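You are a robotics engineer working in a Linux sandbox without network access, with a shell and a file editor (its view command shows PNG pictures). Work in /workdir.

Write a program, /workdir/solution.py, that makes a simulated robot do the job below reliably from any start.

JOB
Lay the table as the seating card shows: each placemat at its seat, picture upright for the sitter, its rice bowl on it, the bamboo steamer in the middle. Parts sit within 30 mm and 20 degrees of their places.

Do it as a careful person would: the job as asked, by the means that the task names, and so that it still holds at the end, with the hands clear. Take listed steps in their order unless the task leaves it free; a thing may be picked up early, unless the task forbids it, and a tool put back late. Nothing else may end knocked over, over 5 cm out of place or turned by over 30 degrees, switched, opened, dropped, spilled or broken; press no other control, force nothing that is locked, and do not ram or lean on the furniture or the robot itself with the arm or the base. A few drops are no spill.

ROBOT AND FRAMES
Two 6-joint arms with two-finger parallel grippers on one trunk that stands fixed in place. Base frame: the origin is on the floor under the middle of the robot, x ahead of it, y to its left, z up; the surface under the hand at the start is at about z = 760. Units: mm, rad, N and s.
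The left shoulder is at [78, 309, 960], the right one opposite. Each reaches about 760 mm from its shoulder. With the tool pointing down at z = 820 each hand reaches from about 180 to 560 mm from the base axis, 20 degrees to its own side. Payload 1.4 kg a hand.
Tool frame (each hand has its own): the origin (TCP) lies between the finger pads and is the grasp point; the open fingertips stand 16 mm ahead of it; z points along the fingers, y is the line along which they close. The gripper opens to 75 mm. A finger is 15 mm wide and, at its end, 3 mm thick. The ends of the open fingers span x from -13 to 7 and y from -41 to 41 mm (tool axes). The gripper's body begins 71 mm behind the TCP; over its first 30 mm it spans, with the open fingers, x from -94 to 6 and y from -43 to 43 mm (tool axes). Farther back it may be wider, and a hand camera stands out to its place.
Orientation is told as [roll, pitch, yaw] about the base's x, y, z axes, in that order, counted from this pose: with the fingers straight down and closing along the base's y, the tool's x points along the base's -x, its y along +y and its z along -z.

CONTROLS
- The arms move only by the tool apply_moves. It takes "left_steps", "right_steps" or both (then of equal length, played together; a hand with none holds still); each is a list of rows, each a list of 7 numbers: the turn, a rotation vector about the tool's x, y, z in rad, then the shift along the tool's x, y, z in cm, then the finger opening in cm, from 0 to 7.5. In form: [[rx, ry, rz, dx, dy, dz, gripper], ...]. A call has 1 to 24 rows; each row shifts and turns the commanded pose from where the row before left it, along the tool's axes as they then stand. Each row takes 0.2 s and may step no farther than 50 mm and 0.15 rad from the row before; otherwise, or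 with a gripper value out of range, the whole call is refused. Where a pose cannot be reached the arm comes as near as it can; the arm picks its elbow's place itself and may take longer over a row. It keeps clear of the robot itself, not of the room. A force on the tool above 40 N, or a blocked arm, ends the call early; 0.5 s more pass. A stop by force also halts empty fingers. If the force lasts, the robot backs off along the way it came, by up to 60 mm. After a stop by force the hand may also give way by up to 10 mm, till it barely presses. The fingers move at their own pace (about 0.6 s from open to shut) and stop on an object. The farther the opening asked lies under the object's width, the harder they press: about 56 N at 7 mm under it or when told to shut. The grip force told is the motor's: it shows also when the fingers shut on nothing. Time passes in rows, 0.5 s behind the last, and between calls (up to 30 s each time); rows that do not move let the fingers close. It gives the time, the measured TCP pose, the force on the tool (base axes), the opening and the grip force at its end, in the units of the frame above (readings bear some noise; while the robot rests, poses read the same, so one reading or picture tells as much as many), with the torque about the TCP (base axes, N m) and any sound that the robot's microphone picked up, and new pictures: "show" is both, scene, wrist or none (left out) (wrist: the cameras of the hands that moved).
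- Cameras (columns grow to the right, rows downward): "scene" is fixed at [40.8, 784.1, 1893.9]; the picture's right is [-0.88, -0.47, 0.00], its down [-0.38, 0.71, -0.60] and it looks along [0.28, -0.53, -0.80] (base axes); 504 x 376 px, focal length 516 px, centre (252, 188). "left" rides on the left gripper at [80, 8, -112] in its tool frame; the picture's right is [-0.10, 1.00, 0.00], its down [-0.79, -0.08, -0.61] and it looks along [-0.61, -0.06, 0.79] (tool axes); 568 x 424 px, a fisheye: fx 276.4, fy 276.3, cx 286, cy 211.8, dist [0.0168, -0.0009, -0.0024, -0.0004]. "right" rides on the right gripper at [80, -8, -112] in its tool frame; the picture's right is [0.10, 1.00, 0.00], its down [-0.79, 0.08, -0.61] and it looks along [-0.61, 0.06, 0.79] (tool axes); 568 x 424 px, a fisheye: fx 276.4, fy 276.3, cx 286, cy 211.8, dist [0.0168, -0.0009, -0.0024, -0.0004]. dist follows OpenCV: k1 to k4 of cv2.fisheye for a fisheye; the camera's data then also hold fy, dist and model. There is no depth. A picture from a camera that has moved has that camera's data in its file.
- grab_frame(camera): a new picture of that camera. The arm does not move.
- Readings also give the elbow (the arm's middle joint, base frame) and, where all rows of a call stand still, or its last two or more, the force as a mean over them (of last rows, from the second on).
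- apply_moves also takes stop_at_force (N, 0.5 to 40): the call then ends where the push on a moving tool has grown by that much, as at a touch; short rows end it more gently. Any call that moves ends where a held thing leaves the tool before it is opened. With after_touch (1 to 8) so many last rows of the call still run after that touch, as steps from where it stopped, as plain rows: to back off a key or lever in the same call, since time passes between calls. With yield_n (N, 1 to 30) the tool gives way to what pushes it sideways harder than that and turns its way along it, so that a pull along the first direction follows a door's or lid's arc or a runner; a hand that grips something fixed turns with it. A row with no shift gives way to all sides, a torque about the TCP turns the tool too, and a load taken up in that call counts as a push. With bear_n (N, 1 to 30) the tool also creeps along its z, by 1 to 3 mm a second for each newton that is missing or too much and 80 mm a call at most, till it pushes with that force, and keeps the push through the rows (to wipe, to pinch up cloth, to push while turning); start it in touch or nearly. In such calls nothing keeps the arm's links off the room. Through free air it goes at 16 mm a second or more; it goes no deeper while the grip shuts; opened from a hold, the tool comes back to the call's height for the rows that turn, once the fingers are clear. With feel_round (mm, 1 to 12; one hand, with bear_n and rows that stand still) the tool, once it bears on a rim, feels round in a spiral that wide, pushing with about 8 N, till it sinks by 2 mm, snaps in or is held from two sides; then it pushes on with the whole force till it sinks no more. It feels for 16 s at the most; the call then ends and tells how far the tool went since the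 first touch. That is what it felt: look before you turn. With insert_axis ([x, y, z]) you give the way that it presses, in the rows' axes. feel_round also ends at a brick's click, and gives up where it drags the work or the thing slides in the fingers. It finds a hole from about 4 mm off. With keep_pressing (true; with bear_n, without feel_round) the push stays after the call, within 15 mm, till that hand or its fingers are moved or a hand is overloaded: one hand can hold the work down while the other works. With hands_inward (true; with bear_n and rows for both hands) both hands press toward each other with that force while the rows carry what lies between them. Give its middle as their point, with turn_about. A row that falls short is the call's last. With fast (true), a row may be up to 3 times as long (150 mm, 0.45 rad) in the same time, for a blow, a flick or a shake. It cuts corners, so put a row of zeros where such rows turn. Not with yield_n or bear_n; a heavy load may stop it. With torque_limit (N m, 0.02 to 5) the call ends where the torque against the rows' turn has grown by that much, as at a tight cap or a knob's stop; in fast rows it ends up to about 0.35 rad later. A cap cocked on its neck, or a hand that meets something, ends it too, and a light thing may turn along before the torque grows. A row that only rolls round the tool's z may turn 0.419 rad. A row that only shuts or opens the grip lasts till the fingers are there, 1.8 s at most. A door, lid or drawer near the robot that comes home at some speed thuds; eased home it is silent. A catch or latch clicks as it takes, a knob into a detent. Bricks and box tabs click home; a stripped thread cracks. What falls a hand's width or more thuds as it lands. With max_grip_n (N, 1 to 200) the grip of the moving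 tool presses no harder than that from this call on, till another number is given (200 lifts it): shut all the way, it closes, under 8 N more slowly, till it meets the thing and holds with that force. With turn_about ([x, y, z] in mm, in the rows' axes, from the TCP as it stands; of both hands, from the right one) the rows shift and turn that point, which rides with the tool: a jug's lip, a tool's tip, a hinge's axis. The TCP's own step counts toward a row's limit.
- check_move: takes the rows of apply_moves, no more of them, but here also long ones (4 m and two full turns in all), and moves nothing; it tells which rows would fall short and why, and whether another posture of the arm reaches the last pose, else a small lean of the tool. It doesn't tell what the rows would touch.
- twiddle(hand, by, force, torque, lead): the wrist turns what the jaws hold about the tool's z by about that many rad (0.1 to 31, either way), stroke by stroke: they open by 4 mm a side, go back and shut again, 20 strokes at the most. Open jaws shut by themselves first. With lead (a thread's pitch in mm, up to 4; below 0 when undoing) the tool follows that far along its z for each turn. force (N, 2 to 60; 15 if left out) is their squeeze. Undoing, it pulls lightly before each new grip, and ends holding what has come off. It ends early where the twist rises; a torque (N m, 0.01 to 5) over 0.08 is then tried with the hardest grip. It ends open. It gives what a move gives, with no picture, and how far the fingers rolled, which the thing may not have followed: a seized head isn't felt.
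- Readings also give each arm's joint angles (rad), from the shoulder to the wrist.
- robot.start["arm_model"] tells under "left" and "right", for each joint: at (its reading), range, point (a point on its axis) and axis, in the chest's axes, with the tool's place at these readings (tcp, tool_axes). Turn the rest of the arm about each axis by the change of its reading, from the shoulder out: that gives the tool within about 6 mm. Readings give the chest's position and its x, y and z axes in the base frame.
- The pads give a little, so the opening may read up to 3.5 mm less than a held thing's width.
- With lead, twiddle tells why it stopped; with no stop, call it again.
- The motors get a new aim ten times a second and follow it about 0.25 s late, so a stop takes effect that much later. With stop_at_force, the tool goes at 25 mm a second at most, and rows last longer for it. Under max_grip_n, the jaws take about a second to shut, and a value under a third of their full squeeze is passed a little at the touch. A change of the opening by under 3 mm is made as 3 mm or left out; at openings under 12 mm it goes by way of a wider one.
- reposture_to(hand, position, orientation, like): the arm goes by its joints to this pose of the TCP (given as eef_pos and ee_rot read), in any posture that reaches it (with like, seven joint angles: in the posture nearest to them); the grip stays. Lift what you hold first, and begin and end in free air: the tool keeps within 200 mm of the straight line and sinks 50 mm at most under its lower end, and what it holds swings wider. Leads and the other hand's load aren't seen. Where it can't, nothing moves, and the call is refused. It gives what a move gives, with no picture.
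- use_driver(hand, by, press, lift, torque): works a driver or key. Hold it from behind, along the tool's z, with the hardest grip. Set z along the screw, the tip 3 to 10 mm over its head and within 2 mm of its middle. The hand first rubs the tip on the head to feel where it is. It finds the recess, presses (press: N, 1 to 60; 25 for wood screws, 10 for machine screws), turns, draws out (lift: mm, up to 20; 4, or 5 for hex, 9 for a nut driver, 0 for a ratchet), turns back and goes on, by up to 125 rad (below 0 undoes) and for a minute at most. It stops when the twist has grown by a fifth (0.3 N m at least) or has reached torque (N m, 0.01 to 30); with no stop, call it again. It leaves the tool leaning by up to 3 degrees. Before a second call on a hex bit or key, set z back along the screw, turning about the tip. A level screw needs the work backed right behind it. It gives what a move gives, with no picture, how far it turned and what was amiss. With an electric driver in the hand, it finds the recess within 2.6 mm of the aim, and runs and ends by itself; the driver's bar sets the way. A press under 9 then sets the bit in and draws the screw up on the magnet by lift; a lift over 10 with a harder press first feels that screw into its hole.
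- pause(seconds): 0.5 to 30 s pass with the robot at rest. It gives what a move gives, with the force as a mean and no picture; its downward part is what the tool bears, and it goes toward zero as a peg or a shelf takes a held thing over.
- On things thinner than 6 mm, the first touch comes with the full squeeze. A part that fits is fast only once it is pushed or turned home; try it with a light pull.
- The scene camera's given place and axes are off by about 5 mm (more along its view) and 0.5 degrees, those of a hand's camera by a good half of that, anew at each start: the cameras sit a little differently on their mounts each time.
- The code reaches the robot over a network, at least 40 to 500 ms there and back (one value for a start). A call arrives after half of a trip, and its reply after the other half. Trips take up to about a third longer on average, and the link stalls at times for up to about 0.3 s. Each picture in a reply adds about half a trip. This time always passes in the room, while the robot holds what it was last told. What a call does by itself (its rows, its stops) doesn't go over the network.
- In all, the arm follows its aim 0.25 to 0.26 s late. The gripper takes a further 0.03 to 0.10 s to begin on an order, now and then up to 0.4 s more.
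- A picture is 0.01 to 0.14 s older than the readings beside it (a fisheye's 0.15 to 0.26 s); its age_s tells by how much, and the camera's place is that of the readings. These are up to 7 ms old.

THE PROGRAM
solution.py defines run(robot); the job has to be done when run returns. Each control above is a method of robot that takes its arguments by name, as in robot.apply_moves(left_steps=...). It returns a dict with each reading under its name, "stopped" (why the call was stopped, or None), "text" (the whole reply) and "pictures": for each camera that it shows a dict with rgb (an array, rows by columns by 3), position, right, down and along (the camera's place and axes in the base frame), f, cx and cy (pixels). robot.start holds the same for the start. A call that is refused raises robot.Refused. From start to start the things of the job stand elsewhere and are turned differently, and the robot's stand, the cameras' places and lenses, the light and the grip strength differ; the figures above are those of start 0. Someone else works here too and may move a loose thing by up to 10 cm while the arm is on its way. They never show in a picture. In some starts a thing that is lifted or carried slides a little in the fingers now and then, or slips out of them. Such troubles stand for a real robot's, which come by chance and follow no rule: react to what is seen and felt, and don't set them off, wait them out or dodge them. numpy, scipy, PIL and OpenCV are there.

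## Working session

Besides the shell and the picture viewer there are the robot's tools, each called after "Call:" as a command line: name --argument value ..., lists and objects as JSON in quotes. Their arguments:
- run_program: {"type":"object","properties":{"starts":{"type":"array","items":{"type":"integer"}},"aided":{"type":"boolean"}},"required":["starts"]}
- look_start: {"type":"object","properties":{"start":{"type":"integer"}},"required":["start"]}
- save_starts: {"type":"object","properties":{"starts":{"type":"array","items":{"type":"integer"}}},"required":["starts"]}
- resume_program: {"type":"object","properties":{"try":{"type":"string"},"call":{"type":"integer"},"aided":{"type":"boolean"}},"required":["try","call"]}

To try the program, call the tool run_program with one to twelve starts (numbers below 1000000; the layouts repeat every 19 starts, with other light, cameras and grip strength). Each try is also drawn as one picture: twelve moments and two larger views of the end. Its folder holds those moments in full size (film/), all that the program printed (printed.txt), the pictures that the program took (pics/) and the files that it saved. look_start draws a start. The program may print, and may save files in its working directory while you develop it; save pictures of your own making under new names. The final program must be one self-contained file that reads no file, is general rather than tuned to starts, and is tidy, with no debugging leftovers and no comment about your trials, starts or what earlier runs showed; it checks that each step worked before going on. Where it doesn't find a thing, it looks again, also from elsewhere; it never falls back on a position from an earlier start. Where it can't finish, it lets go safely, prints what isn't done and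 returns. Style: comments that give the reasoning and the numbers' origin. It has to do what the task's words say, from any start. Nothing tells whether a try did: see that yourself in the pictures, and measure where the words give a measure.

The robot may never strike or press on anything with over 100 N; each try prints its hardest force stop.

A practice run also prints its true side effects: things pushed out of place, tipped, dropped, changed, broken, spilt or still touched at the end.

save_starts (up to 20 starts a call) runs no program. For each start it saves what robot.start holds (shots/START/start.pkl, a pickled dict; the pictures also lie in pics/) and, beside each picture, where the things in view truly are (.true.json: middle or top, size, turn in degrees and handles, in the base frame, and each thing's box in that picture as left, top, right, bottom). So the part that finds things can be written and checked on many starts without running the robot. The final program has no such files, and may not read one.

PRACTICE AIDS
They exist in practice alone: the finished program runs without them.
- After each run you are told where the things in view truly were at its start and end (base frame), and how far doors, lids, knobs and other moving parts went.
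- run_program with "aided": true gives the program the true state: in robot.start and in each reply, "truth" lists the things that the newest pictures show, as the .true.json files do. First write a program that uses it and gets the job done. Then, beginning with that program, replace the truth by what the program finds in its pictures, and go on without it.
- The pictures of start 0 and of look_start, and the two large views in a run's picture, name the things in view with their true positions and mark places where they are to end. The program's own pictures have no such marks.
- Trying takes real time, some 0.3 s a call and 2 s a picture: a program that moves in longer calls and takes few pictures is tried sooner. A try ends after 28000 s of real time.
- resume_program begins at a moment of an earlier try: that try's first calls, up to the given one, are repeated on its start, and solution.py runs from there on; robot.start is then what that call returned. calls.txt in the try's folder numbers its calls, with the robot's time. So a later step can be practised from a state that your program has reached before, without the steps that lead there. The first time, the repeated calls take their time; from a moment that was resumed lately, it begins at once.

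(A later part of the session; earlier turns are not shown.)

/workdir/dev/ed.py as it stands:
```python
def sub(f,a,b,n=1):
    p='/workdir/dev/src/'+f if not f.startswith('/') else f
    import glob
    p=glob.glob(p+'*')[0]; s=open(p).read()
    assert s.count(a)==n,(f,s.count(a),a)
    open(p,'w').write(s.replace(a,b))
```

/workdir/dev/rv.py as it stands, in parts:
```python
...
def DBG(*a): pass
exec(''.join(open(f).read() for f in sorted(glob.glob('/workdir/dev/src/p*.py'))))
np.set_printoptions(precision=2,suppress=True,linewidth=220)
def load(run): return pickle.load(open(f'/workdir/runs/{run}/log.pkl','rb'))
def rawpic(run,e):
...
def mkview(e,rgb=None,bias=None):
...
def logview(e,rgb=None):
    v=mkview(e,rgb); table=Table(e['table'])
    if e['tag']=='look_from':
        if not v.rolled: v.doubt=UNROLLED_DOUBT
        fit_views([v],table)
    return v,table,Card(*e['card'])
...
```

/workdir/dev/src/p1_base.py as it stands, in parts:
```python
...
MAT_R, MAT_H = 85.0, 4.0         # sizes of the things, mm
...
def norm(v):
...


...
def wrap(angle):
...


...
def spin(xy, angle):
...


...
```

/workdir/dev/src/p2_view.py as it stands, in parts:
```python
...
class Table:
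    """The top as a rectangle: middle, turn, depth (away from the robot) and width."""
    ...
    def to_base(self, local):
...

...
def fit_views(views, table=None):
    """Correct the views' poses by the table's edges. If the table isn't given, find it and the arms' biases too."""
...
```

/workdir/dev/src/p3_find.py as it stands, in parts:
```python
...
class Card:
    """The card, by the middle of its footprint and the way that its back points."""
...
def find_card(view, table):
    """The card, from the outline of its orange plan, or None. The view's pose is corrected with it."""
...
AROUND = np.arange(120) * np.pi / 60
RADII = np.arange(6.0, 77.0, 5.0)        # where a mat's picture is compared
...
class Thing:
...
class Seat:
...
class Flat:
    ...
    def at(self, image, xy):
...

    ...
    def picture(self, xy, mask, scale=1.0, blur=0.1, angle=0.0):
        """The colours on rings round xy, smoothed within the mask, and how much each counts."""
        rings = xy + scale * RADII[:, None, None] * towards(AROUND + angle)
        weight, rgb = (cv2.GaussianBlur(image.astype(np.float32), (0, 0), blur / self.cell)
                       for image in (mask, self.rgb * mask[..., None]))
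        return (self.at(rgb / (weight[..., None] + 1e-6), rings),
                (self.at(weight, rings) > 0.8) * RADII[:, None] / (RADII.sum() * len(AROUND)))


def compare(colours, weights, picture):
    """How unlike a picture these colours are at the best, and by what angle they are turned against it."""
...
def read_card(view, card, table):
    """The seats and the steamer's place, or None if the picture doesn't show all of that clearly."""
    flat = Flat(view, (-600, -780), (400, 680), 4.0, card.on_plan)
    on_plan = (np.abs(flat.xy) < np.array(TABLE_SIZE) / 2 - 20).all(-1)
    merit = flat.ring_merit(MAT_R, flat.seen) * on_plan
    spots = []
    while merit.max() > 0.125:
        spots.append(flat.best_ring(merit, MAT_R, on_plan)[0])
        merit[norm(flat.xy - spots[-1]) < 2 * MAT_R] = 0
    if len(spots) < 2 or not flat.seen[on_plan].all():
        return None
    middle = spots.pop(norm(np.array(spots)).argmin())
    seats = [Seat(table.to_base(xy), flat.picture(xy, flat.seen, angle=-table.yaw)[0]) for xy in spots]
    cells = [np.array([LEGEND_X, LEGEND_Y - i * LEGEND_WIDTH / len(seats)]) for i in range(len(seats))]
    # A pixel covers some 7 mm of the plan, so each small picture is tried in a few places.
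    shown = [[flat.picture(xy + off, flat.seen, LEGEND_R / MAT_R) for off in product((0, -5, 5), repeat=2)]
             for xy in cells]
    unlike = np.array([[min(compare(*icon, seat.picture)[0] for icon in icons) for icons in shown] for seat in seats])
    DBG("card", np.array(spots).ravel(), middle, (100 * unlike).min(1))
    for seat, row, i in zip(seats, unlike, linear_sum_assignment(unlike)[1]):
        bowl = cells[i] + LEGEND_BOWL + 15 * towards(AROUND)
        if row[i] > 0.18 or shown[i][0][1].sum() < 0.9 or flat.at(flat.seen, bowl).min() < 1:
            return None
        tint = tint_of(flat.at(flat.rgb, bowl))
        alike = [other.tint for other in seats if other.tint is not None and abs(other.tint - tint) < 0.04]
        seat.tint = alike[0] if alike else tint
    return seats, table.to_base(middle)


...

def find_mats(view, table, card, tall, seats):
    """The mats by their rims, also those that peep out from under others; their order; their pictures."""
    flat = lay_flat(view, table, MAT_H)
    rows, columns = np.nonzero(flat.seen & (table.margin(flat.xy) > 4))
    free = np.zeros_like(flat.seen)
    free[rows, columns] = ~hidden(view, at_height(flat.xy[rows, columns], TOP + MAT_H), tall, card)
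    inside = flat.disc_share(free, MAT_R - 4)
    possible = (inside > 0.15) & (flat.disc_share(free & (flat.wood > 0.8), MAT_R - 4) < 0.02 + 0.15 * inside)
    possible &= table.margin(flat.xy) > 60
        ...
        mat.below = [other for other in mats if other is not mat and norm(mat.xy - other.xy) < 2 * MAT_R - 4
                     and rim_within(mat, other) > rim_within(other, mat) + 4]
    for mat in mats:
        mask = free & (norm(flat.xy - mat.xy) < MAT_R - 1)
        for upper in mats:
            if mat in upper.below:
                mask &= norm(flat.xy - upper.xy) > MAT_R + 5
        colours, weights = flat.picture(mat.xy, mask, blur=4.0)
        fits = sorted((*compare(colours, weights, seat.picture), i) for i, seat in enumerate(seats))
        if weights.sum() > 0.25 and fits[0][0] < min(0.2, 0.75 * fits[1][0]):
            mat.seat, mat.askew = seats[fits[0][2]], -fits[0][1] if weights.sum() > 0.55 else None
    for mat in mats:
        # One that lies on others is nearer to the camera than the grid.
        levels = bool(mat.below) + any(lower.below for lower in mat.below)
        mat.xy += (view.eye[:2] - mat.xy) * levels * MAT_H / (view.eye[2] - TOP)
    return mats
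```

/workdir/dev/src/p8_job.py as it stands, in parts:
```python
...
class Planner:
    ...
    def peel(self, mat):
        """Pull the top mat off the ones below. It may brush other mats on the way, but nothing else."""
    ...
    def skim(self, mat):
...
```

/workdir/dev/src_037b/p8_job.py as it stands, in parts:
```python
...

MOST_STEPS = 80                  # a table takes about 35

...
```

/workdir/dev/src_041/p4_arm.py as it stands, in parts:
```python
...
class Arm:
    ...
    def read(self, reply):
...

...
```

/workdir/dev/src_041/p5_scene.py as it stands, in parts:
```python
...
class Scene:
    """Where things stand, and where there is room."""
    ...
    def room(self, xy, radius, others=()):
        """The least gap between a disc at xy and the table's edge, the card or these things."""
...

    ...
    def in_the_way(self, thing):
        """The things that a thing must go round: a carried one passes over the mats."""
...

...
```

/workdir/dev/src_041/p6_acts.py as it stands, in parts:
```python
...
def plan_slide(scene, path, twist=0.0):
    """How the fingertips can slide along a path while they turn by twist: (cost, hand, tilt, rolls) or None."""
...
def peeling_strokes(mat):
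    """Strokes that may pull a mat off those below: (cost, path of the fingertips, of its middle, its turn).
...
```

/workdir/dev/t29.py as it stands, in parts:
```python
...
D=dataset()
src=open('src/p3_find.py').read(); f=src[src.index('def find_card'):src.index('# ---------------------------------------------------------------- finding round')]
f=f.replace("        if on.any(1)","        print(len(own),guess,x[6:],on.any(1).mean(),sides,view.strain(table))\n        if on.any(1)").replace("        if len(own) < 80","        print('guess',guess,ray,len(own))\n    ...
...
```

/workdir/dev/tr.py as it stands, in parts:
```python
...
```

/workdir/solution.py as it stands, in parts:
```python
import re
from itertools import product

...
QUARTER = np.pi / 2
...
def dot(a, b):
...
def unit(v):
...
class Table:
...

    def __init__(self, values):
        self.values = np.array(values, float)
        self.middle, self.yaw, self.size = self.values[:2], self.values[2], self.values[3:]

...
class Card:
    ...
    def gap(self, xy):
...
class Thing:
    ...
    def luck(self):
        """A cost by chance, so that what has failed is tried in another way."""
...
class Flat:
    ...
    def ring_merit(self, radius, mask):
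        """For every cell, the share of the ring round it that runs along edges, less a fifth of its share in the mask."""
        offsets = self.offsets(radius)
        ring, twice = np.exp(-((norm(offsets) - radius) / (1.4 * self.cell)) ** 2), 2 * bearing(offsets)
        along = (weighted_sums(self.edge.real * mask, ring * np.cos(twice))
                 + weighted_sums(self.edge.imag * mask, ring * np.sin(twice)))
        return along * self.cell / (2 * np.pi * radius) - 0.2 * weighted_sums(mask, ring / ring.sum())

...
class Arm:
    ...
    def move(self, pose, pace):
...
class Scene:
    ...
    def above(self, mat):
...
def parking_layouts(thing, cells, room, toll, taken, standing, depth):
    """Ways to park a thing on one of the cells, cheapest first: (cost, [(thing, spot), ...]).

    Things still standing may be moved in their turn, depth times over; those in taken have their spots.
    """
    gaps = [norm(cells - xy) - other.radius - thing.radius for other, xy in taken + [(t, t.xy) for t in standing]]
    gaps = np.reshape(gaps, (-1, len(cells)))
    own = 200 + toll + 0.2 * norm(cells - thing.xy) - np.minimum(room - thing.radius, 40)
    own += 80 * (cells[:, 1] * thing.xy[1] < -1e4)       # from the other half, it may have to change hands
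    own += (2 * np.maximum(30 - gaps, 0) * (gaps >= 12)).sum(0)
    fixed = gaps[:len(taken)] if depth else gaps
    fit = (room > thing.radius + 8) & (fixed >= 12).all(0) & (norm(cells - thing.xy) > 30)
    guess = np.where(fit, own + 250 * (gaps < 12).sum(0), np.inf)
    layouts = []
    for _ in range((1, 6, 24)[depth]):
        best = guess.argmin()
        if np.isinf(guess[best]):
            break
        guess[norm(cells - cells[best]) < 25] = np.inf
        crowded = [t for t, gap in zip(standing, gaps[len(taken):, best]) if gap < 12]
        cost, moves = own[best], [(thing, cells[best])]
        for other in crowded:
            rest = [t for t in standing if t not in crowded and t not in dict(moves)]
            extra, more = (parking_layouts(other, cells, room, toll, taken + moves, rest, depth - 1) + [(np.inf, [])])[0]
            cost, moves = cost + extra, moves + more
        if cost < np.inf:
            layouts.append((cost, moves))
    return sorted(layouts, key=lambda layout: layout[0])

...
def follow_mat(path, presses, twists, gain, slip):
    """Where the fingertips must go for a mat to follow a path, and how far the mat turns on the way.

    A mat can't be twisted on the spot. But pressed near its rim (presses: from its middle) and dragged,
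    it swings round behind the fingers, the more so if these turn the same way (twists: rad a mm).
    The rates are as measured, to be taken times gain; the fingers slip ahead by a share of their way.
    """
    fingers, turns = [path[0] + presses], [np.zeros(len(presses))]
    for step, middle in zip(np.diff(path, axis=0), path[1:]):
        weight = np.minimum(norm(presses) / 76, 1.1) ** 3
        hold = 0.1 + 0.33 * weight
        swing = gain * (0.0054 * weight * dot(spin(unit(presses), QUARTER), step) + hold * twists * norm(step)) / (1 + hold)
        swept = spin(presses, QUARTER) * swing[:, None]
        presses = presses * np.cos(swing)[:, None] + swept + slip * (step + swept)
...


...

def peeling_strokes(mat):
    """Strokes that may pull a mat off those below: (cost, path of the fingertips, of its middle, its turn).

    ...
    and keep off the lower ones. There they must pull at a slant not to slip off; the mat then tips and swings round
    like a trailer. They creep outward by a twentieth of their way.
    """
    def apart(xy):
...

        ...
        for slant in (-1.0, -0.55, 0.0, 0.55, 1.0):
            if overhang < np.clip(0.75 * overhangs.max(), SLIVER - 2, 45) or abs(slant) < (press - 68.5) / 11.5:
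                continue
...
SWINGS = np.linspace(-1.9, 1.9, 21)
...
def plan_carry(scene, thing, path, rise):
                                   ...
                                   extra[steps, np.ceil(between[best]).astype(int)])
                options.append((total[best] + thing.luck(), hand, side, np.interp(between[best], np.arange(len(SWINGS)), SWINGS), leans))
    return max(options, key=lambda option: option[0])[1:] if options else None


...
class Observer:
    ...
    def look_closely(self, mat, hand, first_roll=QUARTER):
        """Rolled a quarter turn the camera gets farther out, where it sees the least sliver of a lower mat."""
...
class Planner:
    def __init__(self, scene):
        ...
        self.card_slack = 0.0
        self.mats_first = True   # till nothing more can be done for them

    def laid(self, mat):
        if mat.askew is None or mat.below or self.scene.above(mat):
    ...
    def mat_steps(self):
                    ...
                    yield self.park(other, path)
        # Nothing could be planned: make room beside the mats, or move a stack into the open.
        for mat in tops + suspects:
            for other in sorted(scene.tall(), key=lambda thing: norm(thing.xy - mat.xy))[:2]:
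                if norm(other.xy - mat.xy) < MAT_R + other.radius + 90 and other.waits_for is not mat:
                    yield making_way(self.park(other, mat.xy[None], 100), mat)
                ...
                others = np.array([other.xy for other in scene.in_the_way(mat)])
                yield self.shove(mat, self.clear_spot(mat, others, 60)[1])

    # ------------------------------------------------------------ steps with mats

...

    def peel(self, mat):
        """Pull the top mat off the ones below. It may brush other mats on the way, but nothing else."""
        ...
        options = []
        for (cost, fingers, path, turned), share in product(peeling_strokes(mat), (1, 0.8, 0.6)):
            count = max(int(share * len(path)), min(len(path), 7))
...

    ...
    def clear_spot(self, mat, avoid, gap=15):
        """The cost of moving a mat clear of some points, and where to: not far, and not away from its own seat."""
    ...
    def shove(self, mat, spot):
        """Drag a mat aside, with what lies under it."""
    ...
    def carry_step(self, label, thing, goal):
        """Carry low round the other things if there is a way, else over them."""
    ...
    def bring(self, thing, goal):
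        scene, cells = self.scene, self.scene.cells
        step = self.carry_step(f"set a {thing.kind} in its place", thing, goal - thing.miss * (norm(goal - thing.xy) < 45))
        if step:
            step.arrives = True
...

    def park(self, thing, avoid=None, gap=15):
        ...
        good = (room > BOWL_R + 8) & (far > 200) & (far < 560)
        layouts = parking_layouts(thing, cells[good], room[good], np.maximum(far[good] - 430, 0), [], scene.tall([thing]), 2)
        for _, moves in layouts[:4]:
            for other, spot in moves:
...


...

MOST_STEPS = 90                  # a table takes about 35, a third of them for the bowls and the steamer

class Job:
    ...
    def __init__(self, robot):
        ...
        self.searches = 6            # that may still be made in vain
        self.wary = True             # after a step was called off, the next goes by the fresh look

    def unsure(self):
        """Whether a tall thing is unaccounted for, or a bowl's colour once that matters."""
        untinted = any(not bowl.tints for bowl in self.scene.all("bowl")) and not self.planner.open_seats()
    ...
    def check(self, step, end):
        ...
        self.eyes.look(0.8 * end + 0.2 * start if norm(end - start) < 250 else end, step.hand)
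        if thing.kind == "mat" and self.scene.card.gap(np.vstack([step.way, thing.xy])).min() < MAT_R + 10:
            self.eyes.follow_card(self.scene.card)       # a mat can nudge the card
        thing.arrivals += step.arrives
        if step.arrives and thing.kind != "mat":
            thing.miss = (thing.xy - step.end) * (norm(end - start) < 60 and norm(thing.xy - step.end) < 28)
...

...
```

View /tmp/v.png

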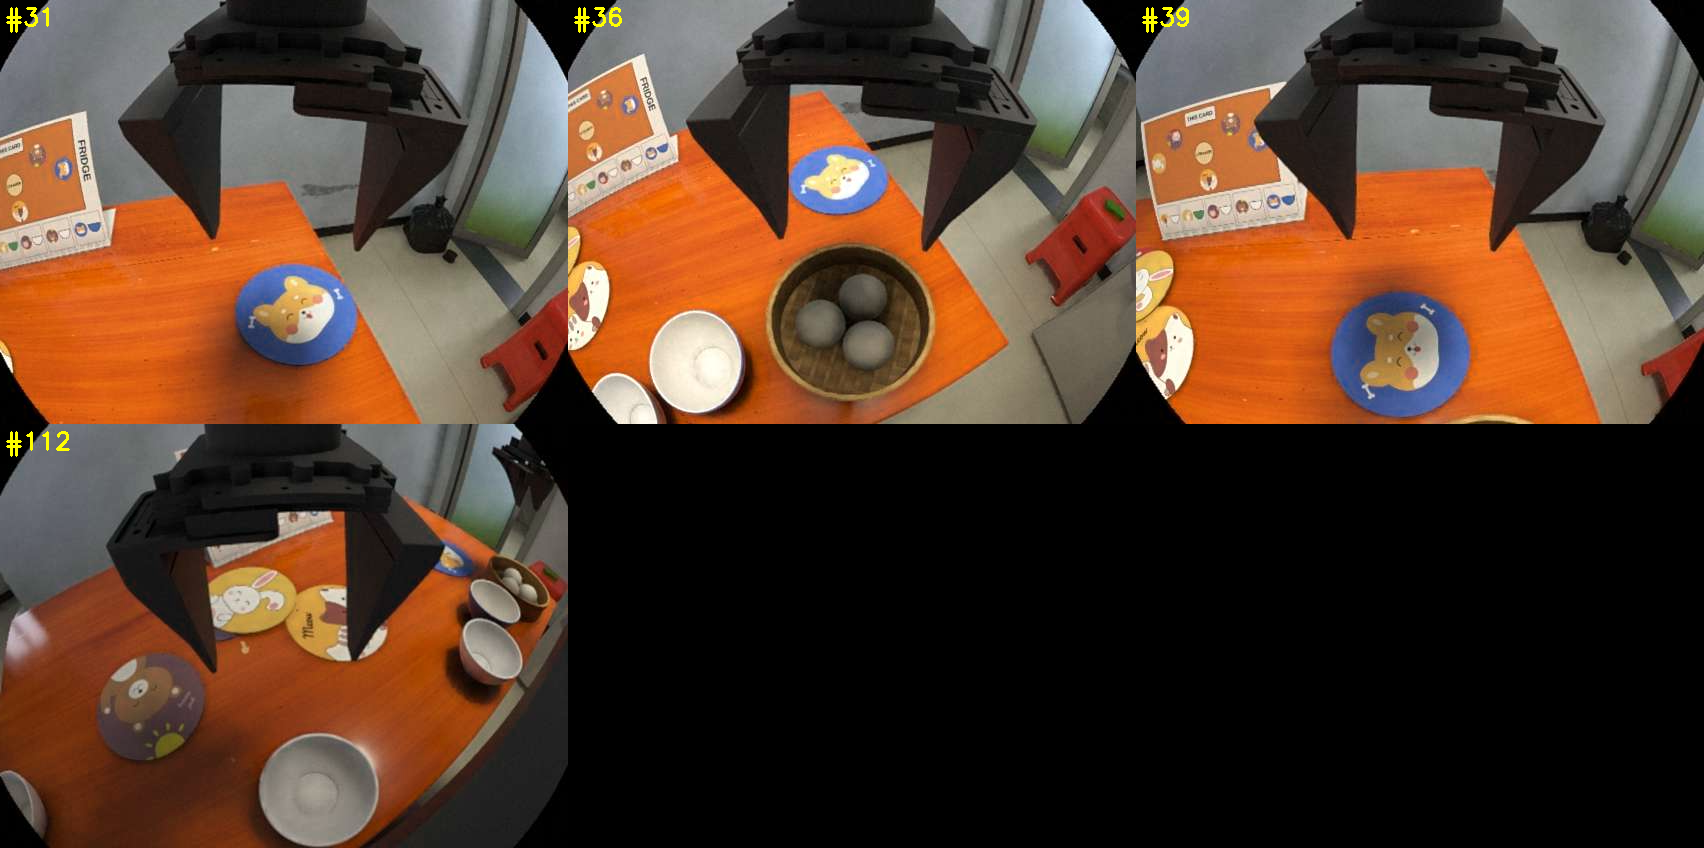

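```bash
cd /workdir/dev; export OMP_NUM_THREADS=1 OPENBLAS_NUM_THREADS=1; cat > t97.py <<'E'
from rv import *
import rv
NAMES = {(-245, 0): 'cat', (-11, 497): 'rabbit', (-11, -497): 'dog', (142, 277): 'pink', (142, -277): 'brown'}
YAWS = dict(cat=-87, rabbit=-177, dog=3, pink=93, brown=93)
src=open('src/p3_find.py').read(); src=src[src.index('def find_mats'):].replace("        fits = sorted(","        mat.cw=colours,weights\n        fits = sorted(")
exec(src)
out=[]
for run in sys.argv[2:]:
    L=load(run); e0=next((e for e in L if e.get('seats')),None)
    if not e0: continue
    seats=[Seat(s[0],s[1]) for s in e0['seats']]; T=Table(e0['table'])
    names=[NAMES[min(NAMES,key=lambda k:norm(np.array(k)-spin(s.xy-T.middle,-T.yaw)))] for s in seats]; S=[]
    ids=[i for i,e in enumerate(L[:120]) if e['tag']=='look_from'][::3]+[31,39]*(run=='041_start75')
    for i in ids:
        e=L[i]; v,table,card=logview(e)
        tall=[NS(kind='bowl' if 'bowl' in t['name'] else 'steamer',xy=np.array(t['centre'][:2]),radius=57 if 'bowl' in t['name'] else 88) for t in e['truth'] if 'bowl' in t['name'] or 'steamer' in t['name']]
        tm=[t for t in e['truth'] if 'mat' in t['name']]
        for m in find_mats(v,table,card,tall,seats):
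            t=min(tm,key=lambda t:norm(m.xy-t['centre'][:2]),default=None)
            if t is None: continue
            n=t['name'].split()[0]
            S.append(dict(i=i,name=n,err=norm(m.xy-t['centre'][:2]),c=m.cw[0].astype(np.float16),w=m.cw[1].astype(np.float32),askew=wrap(np.radians(YAWS[n]-3.3-t['yaw'])+T.yaw),doubt=m.doubt))
    out.append((run,names,[s.picture for s in seats],S))
pickle.dump(out,open(sys.argv[1],'wb'))
E
R=$(cd ../runs; ls -d 041_* 038_*  | grep -v -E "041_start73|041_start57|041_start62|038_start57"); A=$(echo "$R" | awk 'NR%2'); B=$(echo "$R" | awk 'NR%2==0'); time (python3 t97.py /tmp/M0.pkl $A & python3 t97.py /tmp/M1.pkl $B; wait)
cat > t98.py <<'E'
from rv import *
D=pickle.load(open('/tmp/M0.pkl','rb'))+pickle.load(open('/tmp/M1.pkl','rb')); R=[]
for run,names,pics,S in D:
    for s in S:
        if s['w'].sum()<.25: continue
        f=sorted((*compare(s['c'].astype(np.float32),s['w'],p),n) for p,n in zip(pics,names))
        R.append((run,s['i'],s['name'],s['w'].sum(),f[0][0],f[1][0],f[0][2]==s['name'],abs(np.degrees(wrap(-f[0][1]-s['askew']))),s['err']))
        if run=='041_start75' and s['i'] in(31,39): print(R[-1])
w,a,b,ok,da,err=np.array([r[3:] for r in R],float).T; ok=ok>0; n=np.array([r[2] for r in R])
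for lo,hi in((.25,.55),(.55,.8),(.8,1.1)):
    m=(w>lo)&(w<=hi)
    for ta,tr in ((.2,.75),(.25,.75),(.3,.75),(.3,.8),(.35,.7),(.25,.85)):
        p=m&(a<np.minimum(ta,tr*b)); print(lo,ta,tr,'n',m.sum(),'pass',p.sum(),'wrong',(p&~ok).sum(),'bad angle',(p&ok&(da>7)).sum())
for k in set(n): print(k,np.percentile(a[(n==k)&(w>.8)],[50,90,99]),np.percentile((a/b)[(n==k)&(w>.8)],[50,90,99]))
E
python3 t98.py
```

```text
('041_start75', 31, 'dog', np.float32(1.0), np.float32(0.21162337), np.float32(0.36489832), True, np.float64(1.6664331069670566), np.float64(5.566954999851112))
('041_start75', 39, 'dog', np.float32(1.0), np.float32(0.20707794), np.float32(0.37467515), True, np.float64(4.333566893032799), np.float64(4.693840835222289))
('041_start75', 39, 'rabbit', np.float32(0.5547561), np.float32(0.045066494), np.float32(0.21342844), True, np.float64(1.3335668930328586), np.float64(6.046107059072758))
('041_start75', 39, 'cat', np.float32(0.524458), np.float32(0.042711463), np.float32(0.3125046), True, np.float64(1.333566893032833), np.float64(2.061363267301065))
('041_start75', 31, 'dog', np.float32(1.0), np.float32(0.21162337), np.float32(0.36489832), True, np.float64(1.6664331069670566), np.float64(5.566954999851112))
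('041_start75', 39, 'dog', np.float32(1.0), np.float32(0.20707794), np.float32(0.37467515), True, np.float64(4.333566893032799), np.float64(4.693840835222289))
('041_start75', 39, 'rabbit', np.float32(0.5547561), np.float32(0.045066494), np.float32(0.21342844), True, np.float64(1.3335668930328586), np.float64(6.046107059072758))
('041_start75', 39, 'cat', np.float32(0.524458), np.float32(0.042711463), np.float32(0.3125046), True, np.float64(1.333566893032833), np.float64(2.061363267301065))
0.25 0.2 0.75 n 286 pass 205 wrong 1 bad angle 0
0.25 0.25 0.75 n 286 pass 207 wrong 1 bad angle 0
0.25 0.3 0.75 n 286 pass 208 wrong 1 bad angle 1
0.25 0.3 0.8 n 286 pass 222 wrong 1 bad angle 1
0.25 0.35 0.7 n 286 pass 198 wrong 1 bad angle 1
0.25 0.25 0.85 n 286 pass 226 wrong 1 bad angle 0
0.55 0.2 0.75 n 142 pass 135 wrong 3 bad angle 0
0.55 0.25 0.75 n 142 pass 136 wrong 3 bad angle 0
0.55 0.3 0.75 n 142 pass 137 wrong 3 bad angle 0
0.55 0.3 0.8 n 142 pass 139 wrong 3 bad angle 0
0.55 0.35 0.7 n 142 pass 133 wrong 2 bad angle 0
0.55 0.25 0.85 n 142 pass 138 wrong 3 bad angle 0
0.8 0.2 0.75 n 513 pass 454 wrong 2 bad angle 0
0.8 0.25 0.75 n 513 pass 479 wrong 2 bad angle 2
0.8 0.3 0.75 n 513 pass 482 wrong 2 bad angle 2
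0.8 0.3 0.8 n 513 pass 489 wrong 2 bad angle 3
0.8 0.35 0.7 n 513 pass 476 wrong 2 bad angle 2
0.8 0.25 0.85 n 513 pass 492 wrong 2 bad angle 3
dog [0.13 0.22 0.25] [0.36 0.61 0.73]
brown [0.08 0.2  0.28] [0.34 0.79 0.97]
pink [0.07 0.1  0.15] [0.28 0.4  0.56]
cat [0.06 0.16 0.27] [0.21 0.46 0.7 ]
rabbit [0.07 0.21 0.27] [0.29 0.8  0.99]
real	2m54.271s
user	5m34.048s
sys	0m4.713s
```

```bash
cd /workdir/dev; export OMP_NUM_THREADS=1 OPENBLAS_NUM_THREADS=1; cat > t99.py <<'E'
from rv import *
D=pickle.load(open('/tmp/M0.pkl','rb'))+pickle.load(open('/tmp/M1.pkl','rb'))
def flat(c,p): l=c.mean(-1,keepdims=True)+8; return c/l**p
def ev(name,f,ths):
    R=[]
    for run,names,pics,S in D:
        for s in S:
            if s['w'].sum()<.25: continue
            g=sorted((*f(s['c'].astype(np.float32),s['w'],p),n) for p,n in zip(pics,names))
            R.append((run,s['i'],s['name'],g[0][2],s['w'].sum(),g[0][0],g[1][0],g[0][2]==s['name'],abs(np.degrees(wrap(-g[0][1]-s['askew']))),s['err']))
    w,a,b,ok,da,err=np.array([r[4:] for r in R],float).T; ok=ok>0
    for ta,tr in ths:
        out=[]
        for lo,hi in((.25,.55),(.55,.8),(.8,1.1)):
            m=(w>lo)&(w<=hi); p=m&(a<np.minimum(ta,tr*b)); out.append(f"{p.sum()}/{m.sum()} wrong {(p&~ok).sum()} ang {(p&ok&(da>7)).sum()} med {np.median(da[p&ok]):.1f} 95% {np.percentile(da[p&ok],95):.1f}")
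        print(name,ta,tr,' | '.join(out),flush=True)
    print('  pct',np.percentile(a[ok&(w>.8)],[50,90,99]),np.percentile((a/b)[ok&(w>.8)],[50,90,99]),'wrong best',np.sort((a/b)[~ok])[:10])
    return R
if sys.argv[1]=='a':
    R=ev('base',compare,[(.2,.75)]); print([(r[0][4:],r[1],r[2],r[3],round(r[-1])) for r in R if not r[7] and r[5]<min(.2,.75*r[6])])
    ev('p.4',lambda c,w,q:compare(flat(c,.4),w,flat(q,.4)),[(.2,.75),(.25,.8)])
else:
    for p in (.6,.8): ev(f'p{p}',lambda c,w,q:compare(flat(c,p),w,flat(q,p)),[(.2,.75),(.25,.8)])
E
python3 t99.py a > /tmp/a.txt & python3 t99.py b; wait; cat /tmp/a.txt
```

```text
p0.6 0.2 0.75 225/286 wrong 1 ang 0 med 1.0 95% 3.1 | 139/142 wrong 3 ang 0 med 1.0 95% 2.7 | 507/513 wrong 2 ang 2 med 1.0 95% 2.4
p0.6 0.25 0.8 240/286 wrong 1 ang 0 med 1.0 95% 3.1 | 140/142 wrong 3 ang 0 med 1.0 95% 2.6 | 511/513 wrong 2 ang 2 med 1.0 95% 2.4
  pct [0.06 0.12 0.17] [0.33 0.52 0.76] wrong best [0.2  0.21 0.24 0.33 0.51 0.67 0.86 0.86 0.89 0.95]
p0.8 0.2 0.75 241/286 wrong 1 ang 0 med 1.2 95% 3.3 | 140/142 wrong 3 ang 0 med 1.0 95% 2.8 | 510/513 wrong 2 ang 2 med 1.0 95% 2.4
p0.8 0.25 0.8 258/286 wrong 1 ang 0 med 1.2 95% 3.3 | 140/142 wrong 3 ang 0 med 1.0 95% 2.8 | 510/513 wrong 2 ang 2 med 1.0 95% 2.4
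  pct [0.05 0.1  0.14] [0.33 0.48 0.6 ] wrong best [0.2  0.23 0.24 0.34 0.48 0.58 0.84 0.92 0.92 0.93]
base 0.2 0.75 205/286 wrong 1 ang 0 med 1.0 95% 4.0 | 135/142 wrong 3 ang 0 med 1.0 95% 3.2 | 454/513 wrong 2 ang 0 med 1.0 95% 3.0
  pct [0.08 0.2  0.27] [0.31 0.62 0.93] wrong best [0.19 0.23 0.27 0.3  0.58 0.75 0.86 0.87 0.9  0.91]
[('start68', 15, 'pink', 'rabbit', 3), ('start75', 6, 'pink', 'rabbit', 5), ('start65', 24, 'pink', 'rabbit', 3), ('start65', 46, 'pink', 'rabbit', 6), ('start67', 6, 'pink', 'rabbit', 6), ('start76', 10, 'pink', 'rabbit', 8)]
p.4 0.2 0.75 220/286 wrong 1 ang 1 med 1.0 95% 3.0 | 139/142 wrong 3 ang 0 med 1.0 95% 3.0 | 496/513 wrong 2 ang 2 med 1.0 95% 3.0
p.4 0.25 0.8 226/286 wrong 1 ang 1 med 1.0 95% 3.0 | 139/142 wrong 3 ang 0 med 1.0 95% 3.0 | 504/513 wrong 2 ang 2 med 1.0 95% 3.0
  pct [0.07 0.15 0.2 ] [0.32 0.56 0.85] wrong best [0.2  0.21 0.25 0.32 0.55 0.73 0.85 0.87 0.87 0.92]
```

```bash
cd /workdir/dev; export OMP_NUM_THREADS=1 OPENBLAS_NUM_THREADS=1; cat > t100.py <<'E'
from rv import *
import rv
P=float(sys.argv[1]); msgs=[]
src=open('src/p3_find.py').read().replace("        return (self.at(rgb / (weight[..., None] + 1e-6), rings),","        c=self.at(rgb / (weight[..., None] + 1e-6), rings)\n        return (c/(c.mean(-1,keepdims=True)+8)**P,")
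src=src.replace('DBG("card", np.array(spots).ravel(), middle, (100 * unlike).min(1))','msgs.append(unlike)')
exec(src); A=[];B=[]; bad=0
for d in sorted(glob.glob('../runs/0[34]*/log.pkl')):
    run=d.split('/')[-2]
    if run[:3] not in('037','038','041','034'): continue
    L=load(run); T=next((e['table'] for e in L if e['table'] is not None),None)
    if T is None: continue
    T=Table(T); e=[e for e in L if e['tag']=='survey'][-1]; v=mkview(e,rawpic(run,e)); fit_views([v],T); c=find_card(v,T); del msgs[:]
    r=c and read_card(v,c,T)
    if not r: print(run,'failed',bool(c),msgs); continue
    u=msgs[0]; i,j=linear_sum_assignment(u); A.append(u[i,j].max()); w=u.copy(); w[i,j]=9; B.append((u[i,j]/w.min(1)).max())
    t=[round(s.tint,1)+0 for s in sorted(r[0],key=lambda s:s.xy[1])]
    if t!=[-.1,0,0,0,.1]: print(run,t)
print(P,len(A),np.percentile(A,[50,90,100]),np.percentile(B,[50,90,100]))
E
python3 t100.py 0 > /tmp/a.txt 2>&1 & python3 t100.py 0.75; wait; cat /tmp/a.txt; sed -n 1,200p mock.py | cut -c1-200 | head -70; cat mockall.sh
```

```text
037_start39 failed True [array([[0.16, 0.05, 0.16, 0.15, 0.26],
       [0.28, 0.26, 0.22, 0.22, 0.08],
       [0.03, 0.16, 0.19, 0.16, 0.25],
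       [0.19, 0.16, 0.07, 0.14, 0.21],
       [0.16, 0.12, 0.11, 0.05, 0.2 ]])]
0.75 46 [0.07 0.08 0.08] [0.56 0.68 0.79]
037_start39 failed True [array([[0.29, 0.06, 0.25, 0.22, 0.3 ],
       [0.41, 0.32, 0.29, 0.33, 0.11],
       [0.05, 0.28, 0.36, 0.3 , 0.39],
       [0.38, 0.27, 0.1 , 0.27, 0.27],
       [0.29, 0.21, 0.23, 0.09, 0.29]])]
0.0 46 [0.1  0.11 0.13] [0.44 0.56 0.73]
import sys
exec(open('/workdir/dev/ds.py').read())
from mont import load
from tr import truth
import time
TABLES=pickle.load(open('tables.pkl','rb'))
PLAN = {"cat": (0, 245, -87, "white"), "rabbit": (-497, 11, -177, "green"), "dog": (497, 11, 3, "blue"), "pink": (-277, -142, 93, "white"), "brown": (277, -142, 93, "white")}
TINT=dict(white=np.array([.34,.33,.33]),green=np.array([.26,.45,.28]),blue=np.array([.2,.3,.5]))
CARDS={0:dict(centre=[824,-24],yaw=-85),3:dict(centre=[769,-125],yaw=-89)}
if os.path.exists('cards.pkl'): CARDS=pickle.load(open('cards.pkl','rb'))
else:
  for s_,f in SURV.items():
    for e in pickle.load(open(f,'rb')):
        for t in e['truth'] or []:
            if 'card' in t['name']: CARDS[s_]=t
  pickle.dump(CARDS,open('cards.pkl','wb'))
def make(s):
    table=Table(TABLES[s]); seats=[]
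    for n,(u,v,y,c) in PLAN.items():
        x=Seat(table.to_base(np.array([-v,-u],float)),n); x.heading=np.radians(y+87)+table.yaw; x.tint=TINT[c]; seats.append(x)
    T=truth(s); c=next((t for t in T if 'card' in t['name']),CARDS.get(s,dict(centre=list(table.to_base(np.array([240.,0]))),yaw=-87)))
    sc=Scene(table,Card(c['centre'][:2],np.radians(c['yaw']+90)),seats,table.to_base(np.array([-27.,0])))
    for t in T:
        xy=np.array(t['centre'][:2],float); kind=t['name'].split()[-1].replace('placemat','mat')
        if kind not in SIZES: continue
        th=Thing(kind,xy,NS(eye=at_height(xy,1000.),rolled=False),1); sc.things.append(th); th.z=t['centre'][2]
        if kind=='mat': th.seat=next(x for x in seats if x.picture==t['name'].split()[0]); th.askew=wrap(th.seat.heading-np.radians(t['yaw']+90))
    bowls=sorted(sc.all('bowl'),key=lambda b:-b.xy[1])
    for b in bowls: b.tints=[TINT['white']]
    max(bowls[:3],key=lambda b:b.xy[1]-b.xy[0]).tints=[TINT['green']]; bowls[3].tints=[TINT['blue']]
    return Planner(sc)
def relate(sc):
    if not hasattr(sc,'true'): sc.true=sc.all('mat')
    for m in sc.true:
        m.cover=next((o for o in sc.true if o.z>m.z and norm(o.xy-m.xy)<17),None)
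        if m.cover and m in sc.things: sc.things.remove(m)
        if not m.cover and m not in sc.things: sc.things.append(m)
    for m in sc.all('mat'): m.below=[o for o in sc.all('mat') if o.z<m.z and norm(o.xy-m.xy)<166]
    for m in sc.all('mat'):
        if not m.below and not any(o.cover is m for o in sc.true): m.z=762
def draw(sc,label):
    im=np.full((200,330,3),230,np.uint8); P=lambda xy:(int(165-xy[1]/4),int(240-xy[0]/4))
    cv2.polylines(im,[np.array([P(sc.table.to_base(np.array(c)*sc.table.size/2)) for c in ((1,1),(1,-1),(-1,-1),(-1,1))])],True,(0,0,200))
    cv2.line(im,P(sc.card.foot+170*sc.card.left),P(sc.card.foot-170*sc.card.left),(0,0,0),2)
    for s in sc.seats: cv2.circle(im,P(s.xy),21,(170,170,170))
    for t in sorted(sc.things,key=lambda t:t.z):
        cv2.circle(im,P(t.xy),int(t.radius/4),dict(mat=(200,200,120),bowl=(255,255,255),steamer=(80,160,200))[t.kind],-1); cv2.circle(im,P(t.xy),int(t.radius/4),(0,0,0))
        if t.kind=='mat': cv2.putText(im,t.seat.picture[:2],P(t.xy),0,.4,(0,0,0))
    cv2.putText(im,label,(2,12),0,.38,(0,0,0)); return im
def sim(s,verbose=False,seed=0):
    rng=np.random.default_rng(seed); pl=make(s); sc=pl.scene; log=[]; ims=[]; t0=time.time()
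    cap={}; G=globals()
    G['drag']=lambda arm,path,tilt,roll,level,depth: cap.update(k='drag')
    G['carry']=lambda *a: cap.update(k='carry',rise=a[3])
    G['skim']=lambda arm,mat,path,tilt,roll: cap.update(k='skim',d=unit(path[-1]-path[4]))
    G['push_card']=lambda *a: cap.update(k='card')
    for n in range(80):
        relate(sc); step=pl.choose()
        if not step: break
        ims.append(draw(sc,f"{n} {step.label[:30]} {step.hand[0]}"))
        step.act(None,np.zeros(2)); t=step.thing
        log.append({'drag':'d','carry':'C' if cap.get('rise',0)>50 else 'c','card':'K','skim':'M'}[cap['k']] if 'peel' not in step.label else 'p')
        if 'aside' in step.label: log[-1]='S'
        if 'turn a' in step.label: log[-1]='T'
        if 'park' in step.label: log[-1]={'c':'k','C':'H'}[log[-1]]
        if verbose: print(n,step.label,step.hand,t and (t.seat.picture if t.seat else t.kind),t and t.xy,t and step.end,t and t.seat and round(np.degrees(t.askew)),getattr(step,'info',''))
        if cap['k']=='drag':
            tu=step.turned; d=(step.end-t.xy)*(1+.04*rng.normal())+rng.normal(0,3+12*abs(tu),2)
            if 'peel' in step.label: d*=rng.uniform(.5,1.05); tu=rng.normal(0,.3)
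            else:
cd /workdir/dev; (OMP_NUM_THREADS=1 timeout 550 python3 mock.py 0 1 2 3 4 5 6 7 8 9 > /tmp/m1.txt 2>&1 & OMP_NUM_THREADS=1 timeout 550 python3 mock.py 10 11 12 13 14 15 16 17 18 > /tmp/m2.txt 2>&1; wait); cat /tmp/m1.txt /tmp/m2.txt
```

```bash
cd /workdir/dev; export OMP_NUM_THREADS=1 OPENBLAS_NUM_THREADS=1; grep -c "false_edges" src/p2_view.py; grep -n "WOOD" src/p3_find.py; cat > e_59.py <<'E'
from ed import sub
sub('p3','''        return (self.at(rgb / (weight[..., None] + 1e-6), rings),
                (self.at(weight, rings) > 0.8) * RADII[:, None] / (RADII.sum() * len(AROUND)))
''','''        colours = self.at(rgb / (weight[..., None] + 1e-6), rings)
        colours /= (colours.mean(-1, keepdims=True) + 8) ** 0.75       # the hand's shadow may lie across it
        return colours, (self.at(weight, rings) > 0.8) * RADII[:, None] / (RADII.sum() * len(AROUND))
''')
sub('p3','if row[i] > 0.18 or','if row[i] > 0.14 or')
E
python3 e_59.py
sed -n 70,110p mock.py | cut -c1-220
cat > t101.py <<'E'
from rv import *
L=load('041_start75'); e=L[60]; T=Table(e['table']); e0=next(e for e in L if e.get('seats')); seats=[Seat(s[0],s[1]) for s in e0['seats']]
sc=Scene(T,Card(*e['card']),seats,T.to_base(np.array([-27.,0]))); V=NS(eye=np.array([400,0,1000.]),rolled=False)
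def add(k,xy,seat=None,a=None):
    t=Thing(k,np.array(xy,float),V,1); t.seat=seat and min(seats,key=lambda s:norm(s.xy-seat)); t.askew=a; sc.things.append(t); return t
r=add('mat',(570,124),(481,527),0.); p=add('mat',(583,173),(647,315)); c=add('mat',(450,17),(278,20),-.7); b=add('mat',(451,336),(674,-237),-.3); d=add('mat',(497,-362),(532,-462))
r.below=[p,c]
for xy in ((338,574),(245,-131),(307,-254),(223,488),(238,189)): add('bowl',xy)
add('steamer',(320,-428))
print(sc.card.xy,np.degrees(sc.card.yaw))
for cost,f,m,t in peeling_strokes(r):
    print(round(cost),(f[0]-r.xy).round(),(f[-1]-f[0]).round(),len(m),'hard',sc.room(m,MAT_R,sc.tall()).min().round(),sc.room(m[:7],MAT_R,sc.tall()).min().round(),sc.room(m[0],MAT_R,sc.tall()).round(),'soft',sc.room(m[1:],MAT_R,sc.in_the_way(r)).min().round(),bool(plan_slide(sc,f)),bool(plan_slide(sc,f[:7])))
pl=Planner(sc); print(pl.peel(r),pl.skim(r))
E
python3 t101.py
```

```text
2
74:WOOD = (0.62, 0.25, 0.13)        # its shares of red, green and blue
203:    return np.median(rgb @ unit(np.cross(np.ones(3), WOOD)) / (rgb.sum(-1) + 1))
            else:
                for o in t.below+[o for o in sc.true if o.cover is t]: o.xy=o.xy+d
            if 'peel' in step.label: t.single=True
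            t.xy=t.xy+d; t.askew=wrap(t.askew-rng.normal(0,.0003*norm(d))-tu*(1+.2*rng.normal()))
        elif cap['k']=='skim':
            t.single=t.z<764
            if not t.single: t.xy=t.xy+cap['d']*rng.uniform(25,60)
            else: log[-1]='m'
        elif cap['k']=='carry': t.xy=step.end+rng.normal(0,4,2)
        else: sc.card=step.end; pl.card_pushes-=1
        if t: t.done=False; t.waits_for=step.makes_way_for
    ims.append(draw(sc,'end'))
    print(s,len(log),''.join(log),pl.not_done() or 'ok','cardgap',[round(float(sc.card.gap(x.xy)-85)) for x in sc.seats[3:]],'%.0fs'%(time.time()-t0),flush=True)
    if verbose:
        ims=ims[:30]
        while len(ims)%5: ims.append(ims[0]*0)
        cv2.imwrite('a.png',np.vstack([np.hstack(ims[i:i+5]) for i in range(0,len(ims),5)]))
if __name__=='__main__':
    if sys.argv[1]=='v': sim(int(sys.argv[2]),True,int(sys.argv[3]) if len(sys.argv)>3 else 0)
    else:
        for s in sys.argv[1:]: sim(int(s))
[771.1 -14.9] 8.91481207233359
-5 [ 36. -62.] [-124. -240.] 28 hard 29.0 29.0 30.0 soft 29.0 True True
-5 [ 36. -62.] [  -7. -250.] 26 hard 21.0 22.0 30.0 soft 21.0 False True
-5 [ 36. -62.] [158. -86.] 19 hard -78.0 2.0 30.0 soft -78.0 False False
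-5 [ 36. -62.] [220. -10.] 23 hard -132.0 1.0 30.0 soft -132.0 False False
21 [ 49. -49.] [ -62. -283.] 30 hard 26.0 26.0 30.0 soft 26.0 False True
21 [ 49. -49.] [  42. -175.] 19 hard -12.0 11.0 30.0 soft -12.0 False True
21 [ 49. -49.] [194. -47.] 21 hard -125.0 -10.0 30.0 soft -125.0 False False
21 [ 49. -49.] [225.  49.] 24 hard -125.0 -8.0 30.0 soft -125.0 False False
62 [ 64. -37.] [  10. -210.] 22 hard -7.0 9.0 30.0 soft -7.0 False True
62 [ 64. -37.] [  86. -158.] 19 hard -55.0 -4.0 30.0 soft -55.0 False False
62 [ 64. -37.] [210.   6.] 22 hard -143.0 -16.0 30.0 soft -143.0 False False
62 [ 64. -37.] [213. 110.] 25 hard -96.0 -9.0 30.0 soft -96.0 False False
<rv.Step object at 0x7f606acafe00> None
```

```bash
cd /workdir/dev; export OMP_NUM_THREADS=1 OPENBLAS_NUM_THREADS=1; cat > e_60.py <<'E'
from ed import sub
import glob,re
# last resort: once per pair, then any stroke
sub('p8','''        self.mats_first = True   # till nothing more can be done for them
''','''        self.mats_first = True   # till nothing more can be done for them
        self.made_way = set()    # pairs of a thing and a mat that it has been moved for
''')
sub('p8','''        # Nothing could be planned: make room beside the mats, or move a stack into the open.
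''','''        # Nothing could be planned: make room beside the mats, move a stack into the open, or try a poorer stroke.
''')
sub('p8',"and other.waits_for is not mat:","and (other, mat) not in self.made_way:")
sub('p8','''                yield self.shove(mat, self.clear_spot(mat, others, 60)[1])
''','''                yield self.shove(mat, self.clear_spot(mat, others, 60)[1])
        yield from (self.peel(mat, choosy=0.0) for mat in tops if mat.below)
''')
sub('p8','def peel(self, mat):','def peel(self, mat, choosy=0.75):')
sub('p8','product(peeling_strokes(mat), ','product(peeling_strokes(mat, choosy), ')
sub('p6','def peeling_strokes(mat):','def peeling_strokes(mat, choosy):')
sub('p6','''    like a trailer. They creep outward by a twentieth of their way.
''','''    like a trailer. They creep outward by a twentieth of their way. A side must have the share choosy of the
    widest overhang.
''')
sub('p6','np.clip(0.75 * overhangs.max(),','np.clip(choosy * overhangs.max(),')
sub('p8','''        if thing.kind == "mat" and self.scene.card.gap(''','''        if thing.kind == "mat" and thing.askew is None and thing in self.scene.things and not self.scene.above(thing):
            self.eyes.look_closely(thing, step.hand)     # its picture didn't show well from there
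        if thing.kind == "mat" and self.scene.card.gap(''')
sub('p8','''        thing.arrivals += step.arrives
''','''        self.planner.made_way.add((thing, step.makes_way_for))
        thing.arrivals += step.arrives
''')
sub('p8','MOST_STEPS = 90 ','MOST_STEPS = 80 ')
sub('p8','''        self.wary = True
        end = step.end
''','''        self.wary = True
        end = step.end
        print(f"Next: {step.label}" + (f", {thing.xy.round()} to {end.round()}" if thing else ""))
''')
# long lines
sub('p3','''        """For every cell, the share of the ring round it that runs along edges, less a fifth of its share in the mask."""''','''        """For every cell, the share of the ring round it that runs along edges, less a fifth of that in the mask."""''')
sub('p5','''            extra, more = (parking_layouts(other, cells, room, toll, taken + moves, rest, depth - 1) + [(np.inf, [])])[0]
''','''            further = parking_layouts(other, cells, room, toll, taken + moves, rest, depth - 1)
            extra, more = further[0] if further else (np.inf, [])
''')
sub('p6','''        swing = gain * (0.0054 * weight * dot(spin(unit(presses), QUARTER), step) + hold * twists * norm(step)) / (1 + hold)
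''','''        sideways = dot(spin(unit(presses), QUARTER), step)
        swing = gain * (0.0054 * weight * sideways + hold * twists * norm(step)) / (1 + hold)
''')
sub('p6','''                options.append((total[best] + thing.luck(), hand, side, np.interp(between[best], np.arange(len(SWINGS)), SWINGS), leans))
''','''                swings = np.interp(between[best], np.arange(len(SWINGS)), SWINGS)
                options.append((total[best] + thing.luck(), hand, side, swings, leans))
''')
sub('p8','''        step = self.carry_step(f"set a {thing.kind} in its place", thing, goal - thing.miss * (norm(goal - thing.xy) < 45))
''','''        aim = goal - thing.miss * (norm(goal - thing.xy) < 45)
        step = self.carry_step(f"set a {thing.kind} in its place", thing, aim)
''')
sub('p8','''        layouts = parking_layouts(thing, cells[good], room[good], np.maximum(far[good] - 430, 0), [], scene.tall([thing]), 2)
''','''        toll = np.maximum(far[good] - 430, 0)
        layouts = parking_layouts(thing, cells[good], room[good], toll, [], scene.tall([thing]), 2)
''')
sub('p1','import re\n','''"""Lay the table as the seating card shows.

The hand cameras find the table's edges, which also tells how far off these cameras are, and read the card's
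plan and legend. From then on the program keeps a map and works in single steps, each planned on a fresh look
and checked by another:

1. Bowls and the steamer that stand in the mats' way are parked. If the card overlaps a seat, it is eased off it
   by less than the 50 mm that it may move.
2. The mats are too thin to grasp. They are pulled off the pile and dragged to their seats under the shut
   fingertips, and turn on the way.
3. Each bowl is carried by its rim onto its mat, and the steamer to the middle.

Lengths are in mm, angles in rad and forces in N, in the base frame unless told otherwise.
"""
import re
''')
E
python3 e_60.py; sed -i 's/if t: t.done=False; t.waits_for=step.makes_way_for/if t: t.done=False; t.waits_for=step.makes_way_for; pl.made_way.add((t,step.makes_way_for))/; s/^TINT=.*/TINT=dict(white=0.,green=.13,blue=-.1)/' mock.py
cat > tidy.py <<'E'
import glob,re
s=''.join(open(f).read() for f in sorted(glob.glob('/workdir/dev/src/p*.py')))
s=''.join(l for l in s.splitlines(True) if not re.match(r'\s*(DBG\(|step\.info = )',l)).rstrip('\n')+'\n'
s=re.sub(r'\n+(# -{60,} )',r'\n\n\n\1',s)
open('/workdir/solution.py','w').write(s)
for i,l in enumerate(s.split('\n'),1):
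    if len(l)>120 or 'DBG' in l: print(i,len(l),l)
import ast,collections
t=ast.parse(s); names=collections.Counter(n.id for n in ast.walk(t) if isinstance(n,ast.Name) and isinstance(n.ctx,ast.Load)); attrs=collections.Counter(n.attr for n in ast.walk(t) if isinstance(n,ast.Attribute) and isinstance(n.ctx,ast.Load))
for n in ast.walk(t):
    if isinstance(n,(ast.FunctionDef,ast.ClassDef)) and not names[n.name] and not attrs[n.name] and n.name not in('run','__init__'): print('unused def',n.name)
    if isinstance(n,ast.Attribute) and isinstance(n.ctx,ast.Store) and not attrs[n.attr]: print('unused attr',n.attr,n.lineno)
    if isinstance(n,ast.alias) and not names[n.asname or n.name]: print('unused import',n.name)
    if isinstance(n,ast.FunctionDef):
        ld={m.id for m in ast.walk(n) if isinstance(m,ast.Name) and isinstance(m.ctx,ast.Load)}
        for v in {m.id for m in ast.walk(n) if isinstance(m,ast.Name) and isinstance(m.ctx,ast.Store)}|{a.arg for a in n.args.args}:
            if v not in ld and v not in('_','self'): print('unused local',n.name,v)
for n in t.body:
    if isinstance(n,ast.Assign):
        for m in ast.walk(n.targets[0]):
            if isinstance(m,ast.Name) and not names[m.id]: print('unused const',m.id)
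import builtins
defined={m.id for m in ast.walk(t) if isinstance(m,ast.Name) and isinstance(m.ctx,ast.Store)}|{n.name for n in ast.walk(t) if isinstance(n,(ast.FunctionDef,ast.ClassDef,ast.ExceptHandler))}|{a.arg for a in ast.walk(t) if isinstance(a,ast.arg)}|{a.asname or a.name for a in ast.walk(t) if isinstance(a,ast.alias)}|set(dir(builtins))
print('undefined',set(names)-defined, 'lines',s.count('\n'))
E
python3 tidy.py; grep -n "src/p\|def DBG" ds.py | head; sh mockall.sh
```

```text
unused attr force 735
undefined set() lines 2015
3:def DBG(*a): pass
0 26 kkkpMppdppdddSdddTddcccccc ok cardgap [65, 8] 5s
1 28 kkkKKpMppdppdddSddTdddcccccc ok cardgap [-17, 126] 5s
2 26 kkkppMpdppdddSddddddcccccc ok cardgap [-3, 60] 6s
3 27 kkkKKpMppdppdddSdddddcccccc ok cardgap [120, -6] 6s
4 28 kkkKKpMppdppdddSSddTddcccccc ok cardgap [-23, 133] 5s
5 32 kkkKKpppddmddMppSdSSddddddcccccc ok cardgap [54, -12] 11s
6 27 kkkppddmdMpppdpdTddddcccccc ok cardgap [28, 28] 5s
7 31 HkkppMpppdTdppddTdSddddddcccccc ok cardgap [28, 28] 10s
8 29 kkkKKpppddmTdMpppddddddcccccc ok cardgap [80, -6] 6s
9 27 kkkpMppddppdddSddddddcccccc ok cardgap [28, 28] 7s
10 24 kkkpMppdppdddSddddcccccc ok cardgap [52, -1] 6s
11 25 kkkpppddSdddpdppdddcccccc ok cardgap [28, 28] 6s
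12 28 kkkKKppMppdppddddSddddcccccc ok cardgap [-11, 54] 8s
13 24 kkkpMppdppdddSddddCccccc ok cardgap [28, 28] 4s
14 31 kkkppMpppdTdppddTdSddTdddcccccc ok cardgap [28, 28] 5s
15 28 kkkKKppMppdppdddSdddTdcccccc ok cardgap [56, -11] 5s
16 37 kkkKKpkkkkppMpppddpdddTdSdTddddcccccc ok cardgap [124, -8] 14s
17 30 kkkpMppddpppdddSddTdddTdcccccc ok cardgap [28, 28] 6s
18 29 HkkKpppddmddMppddpddTddcccccc ok cardgap [96, 0] 9s
```

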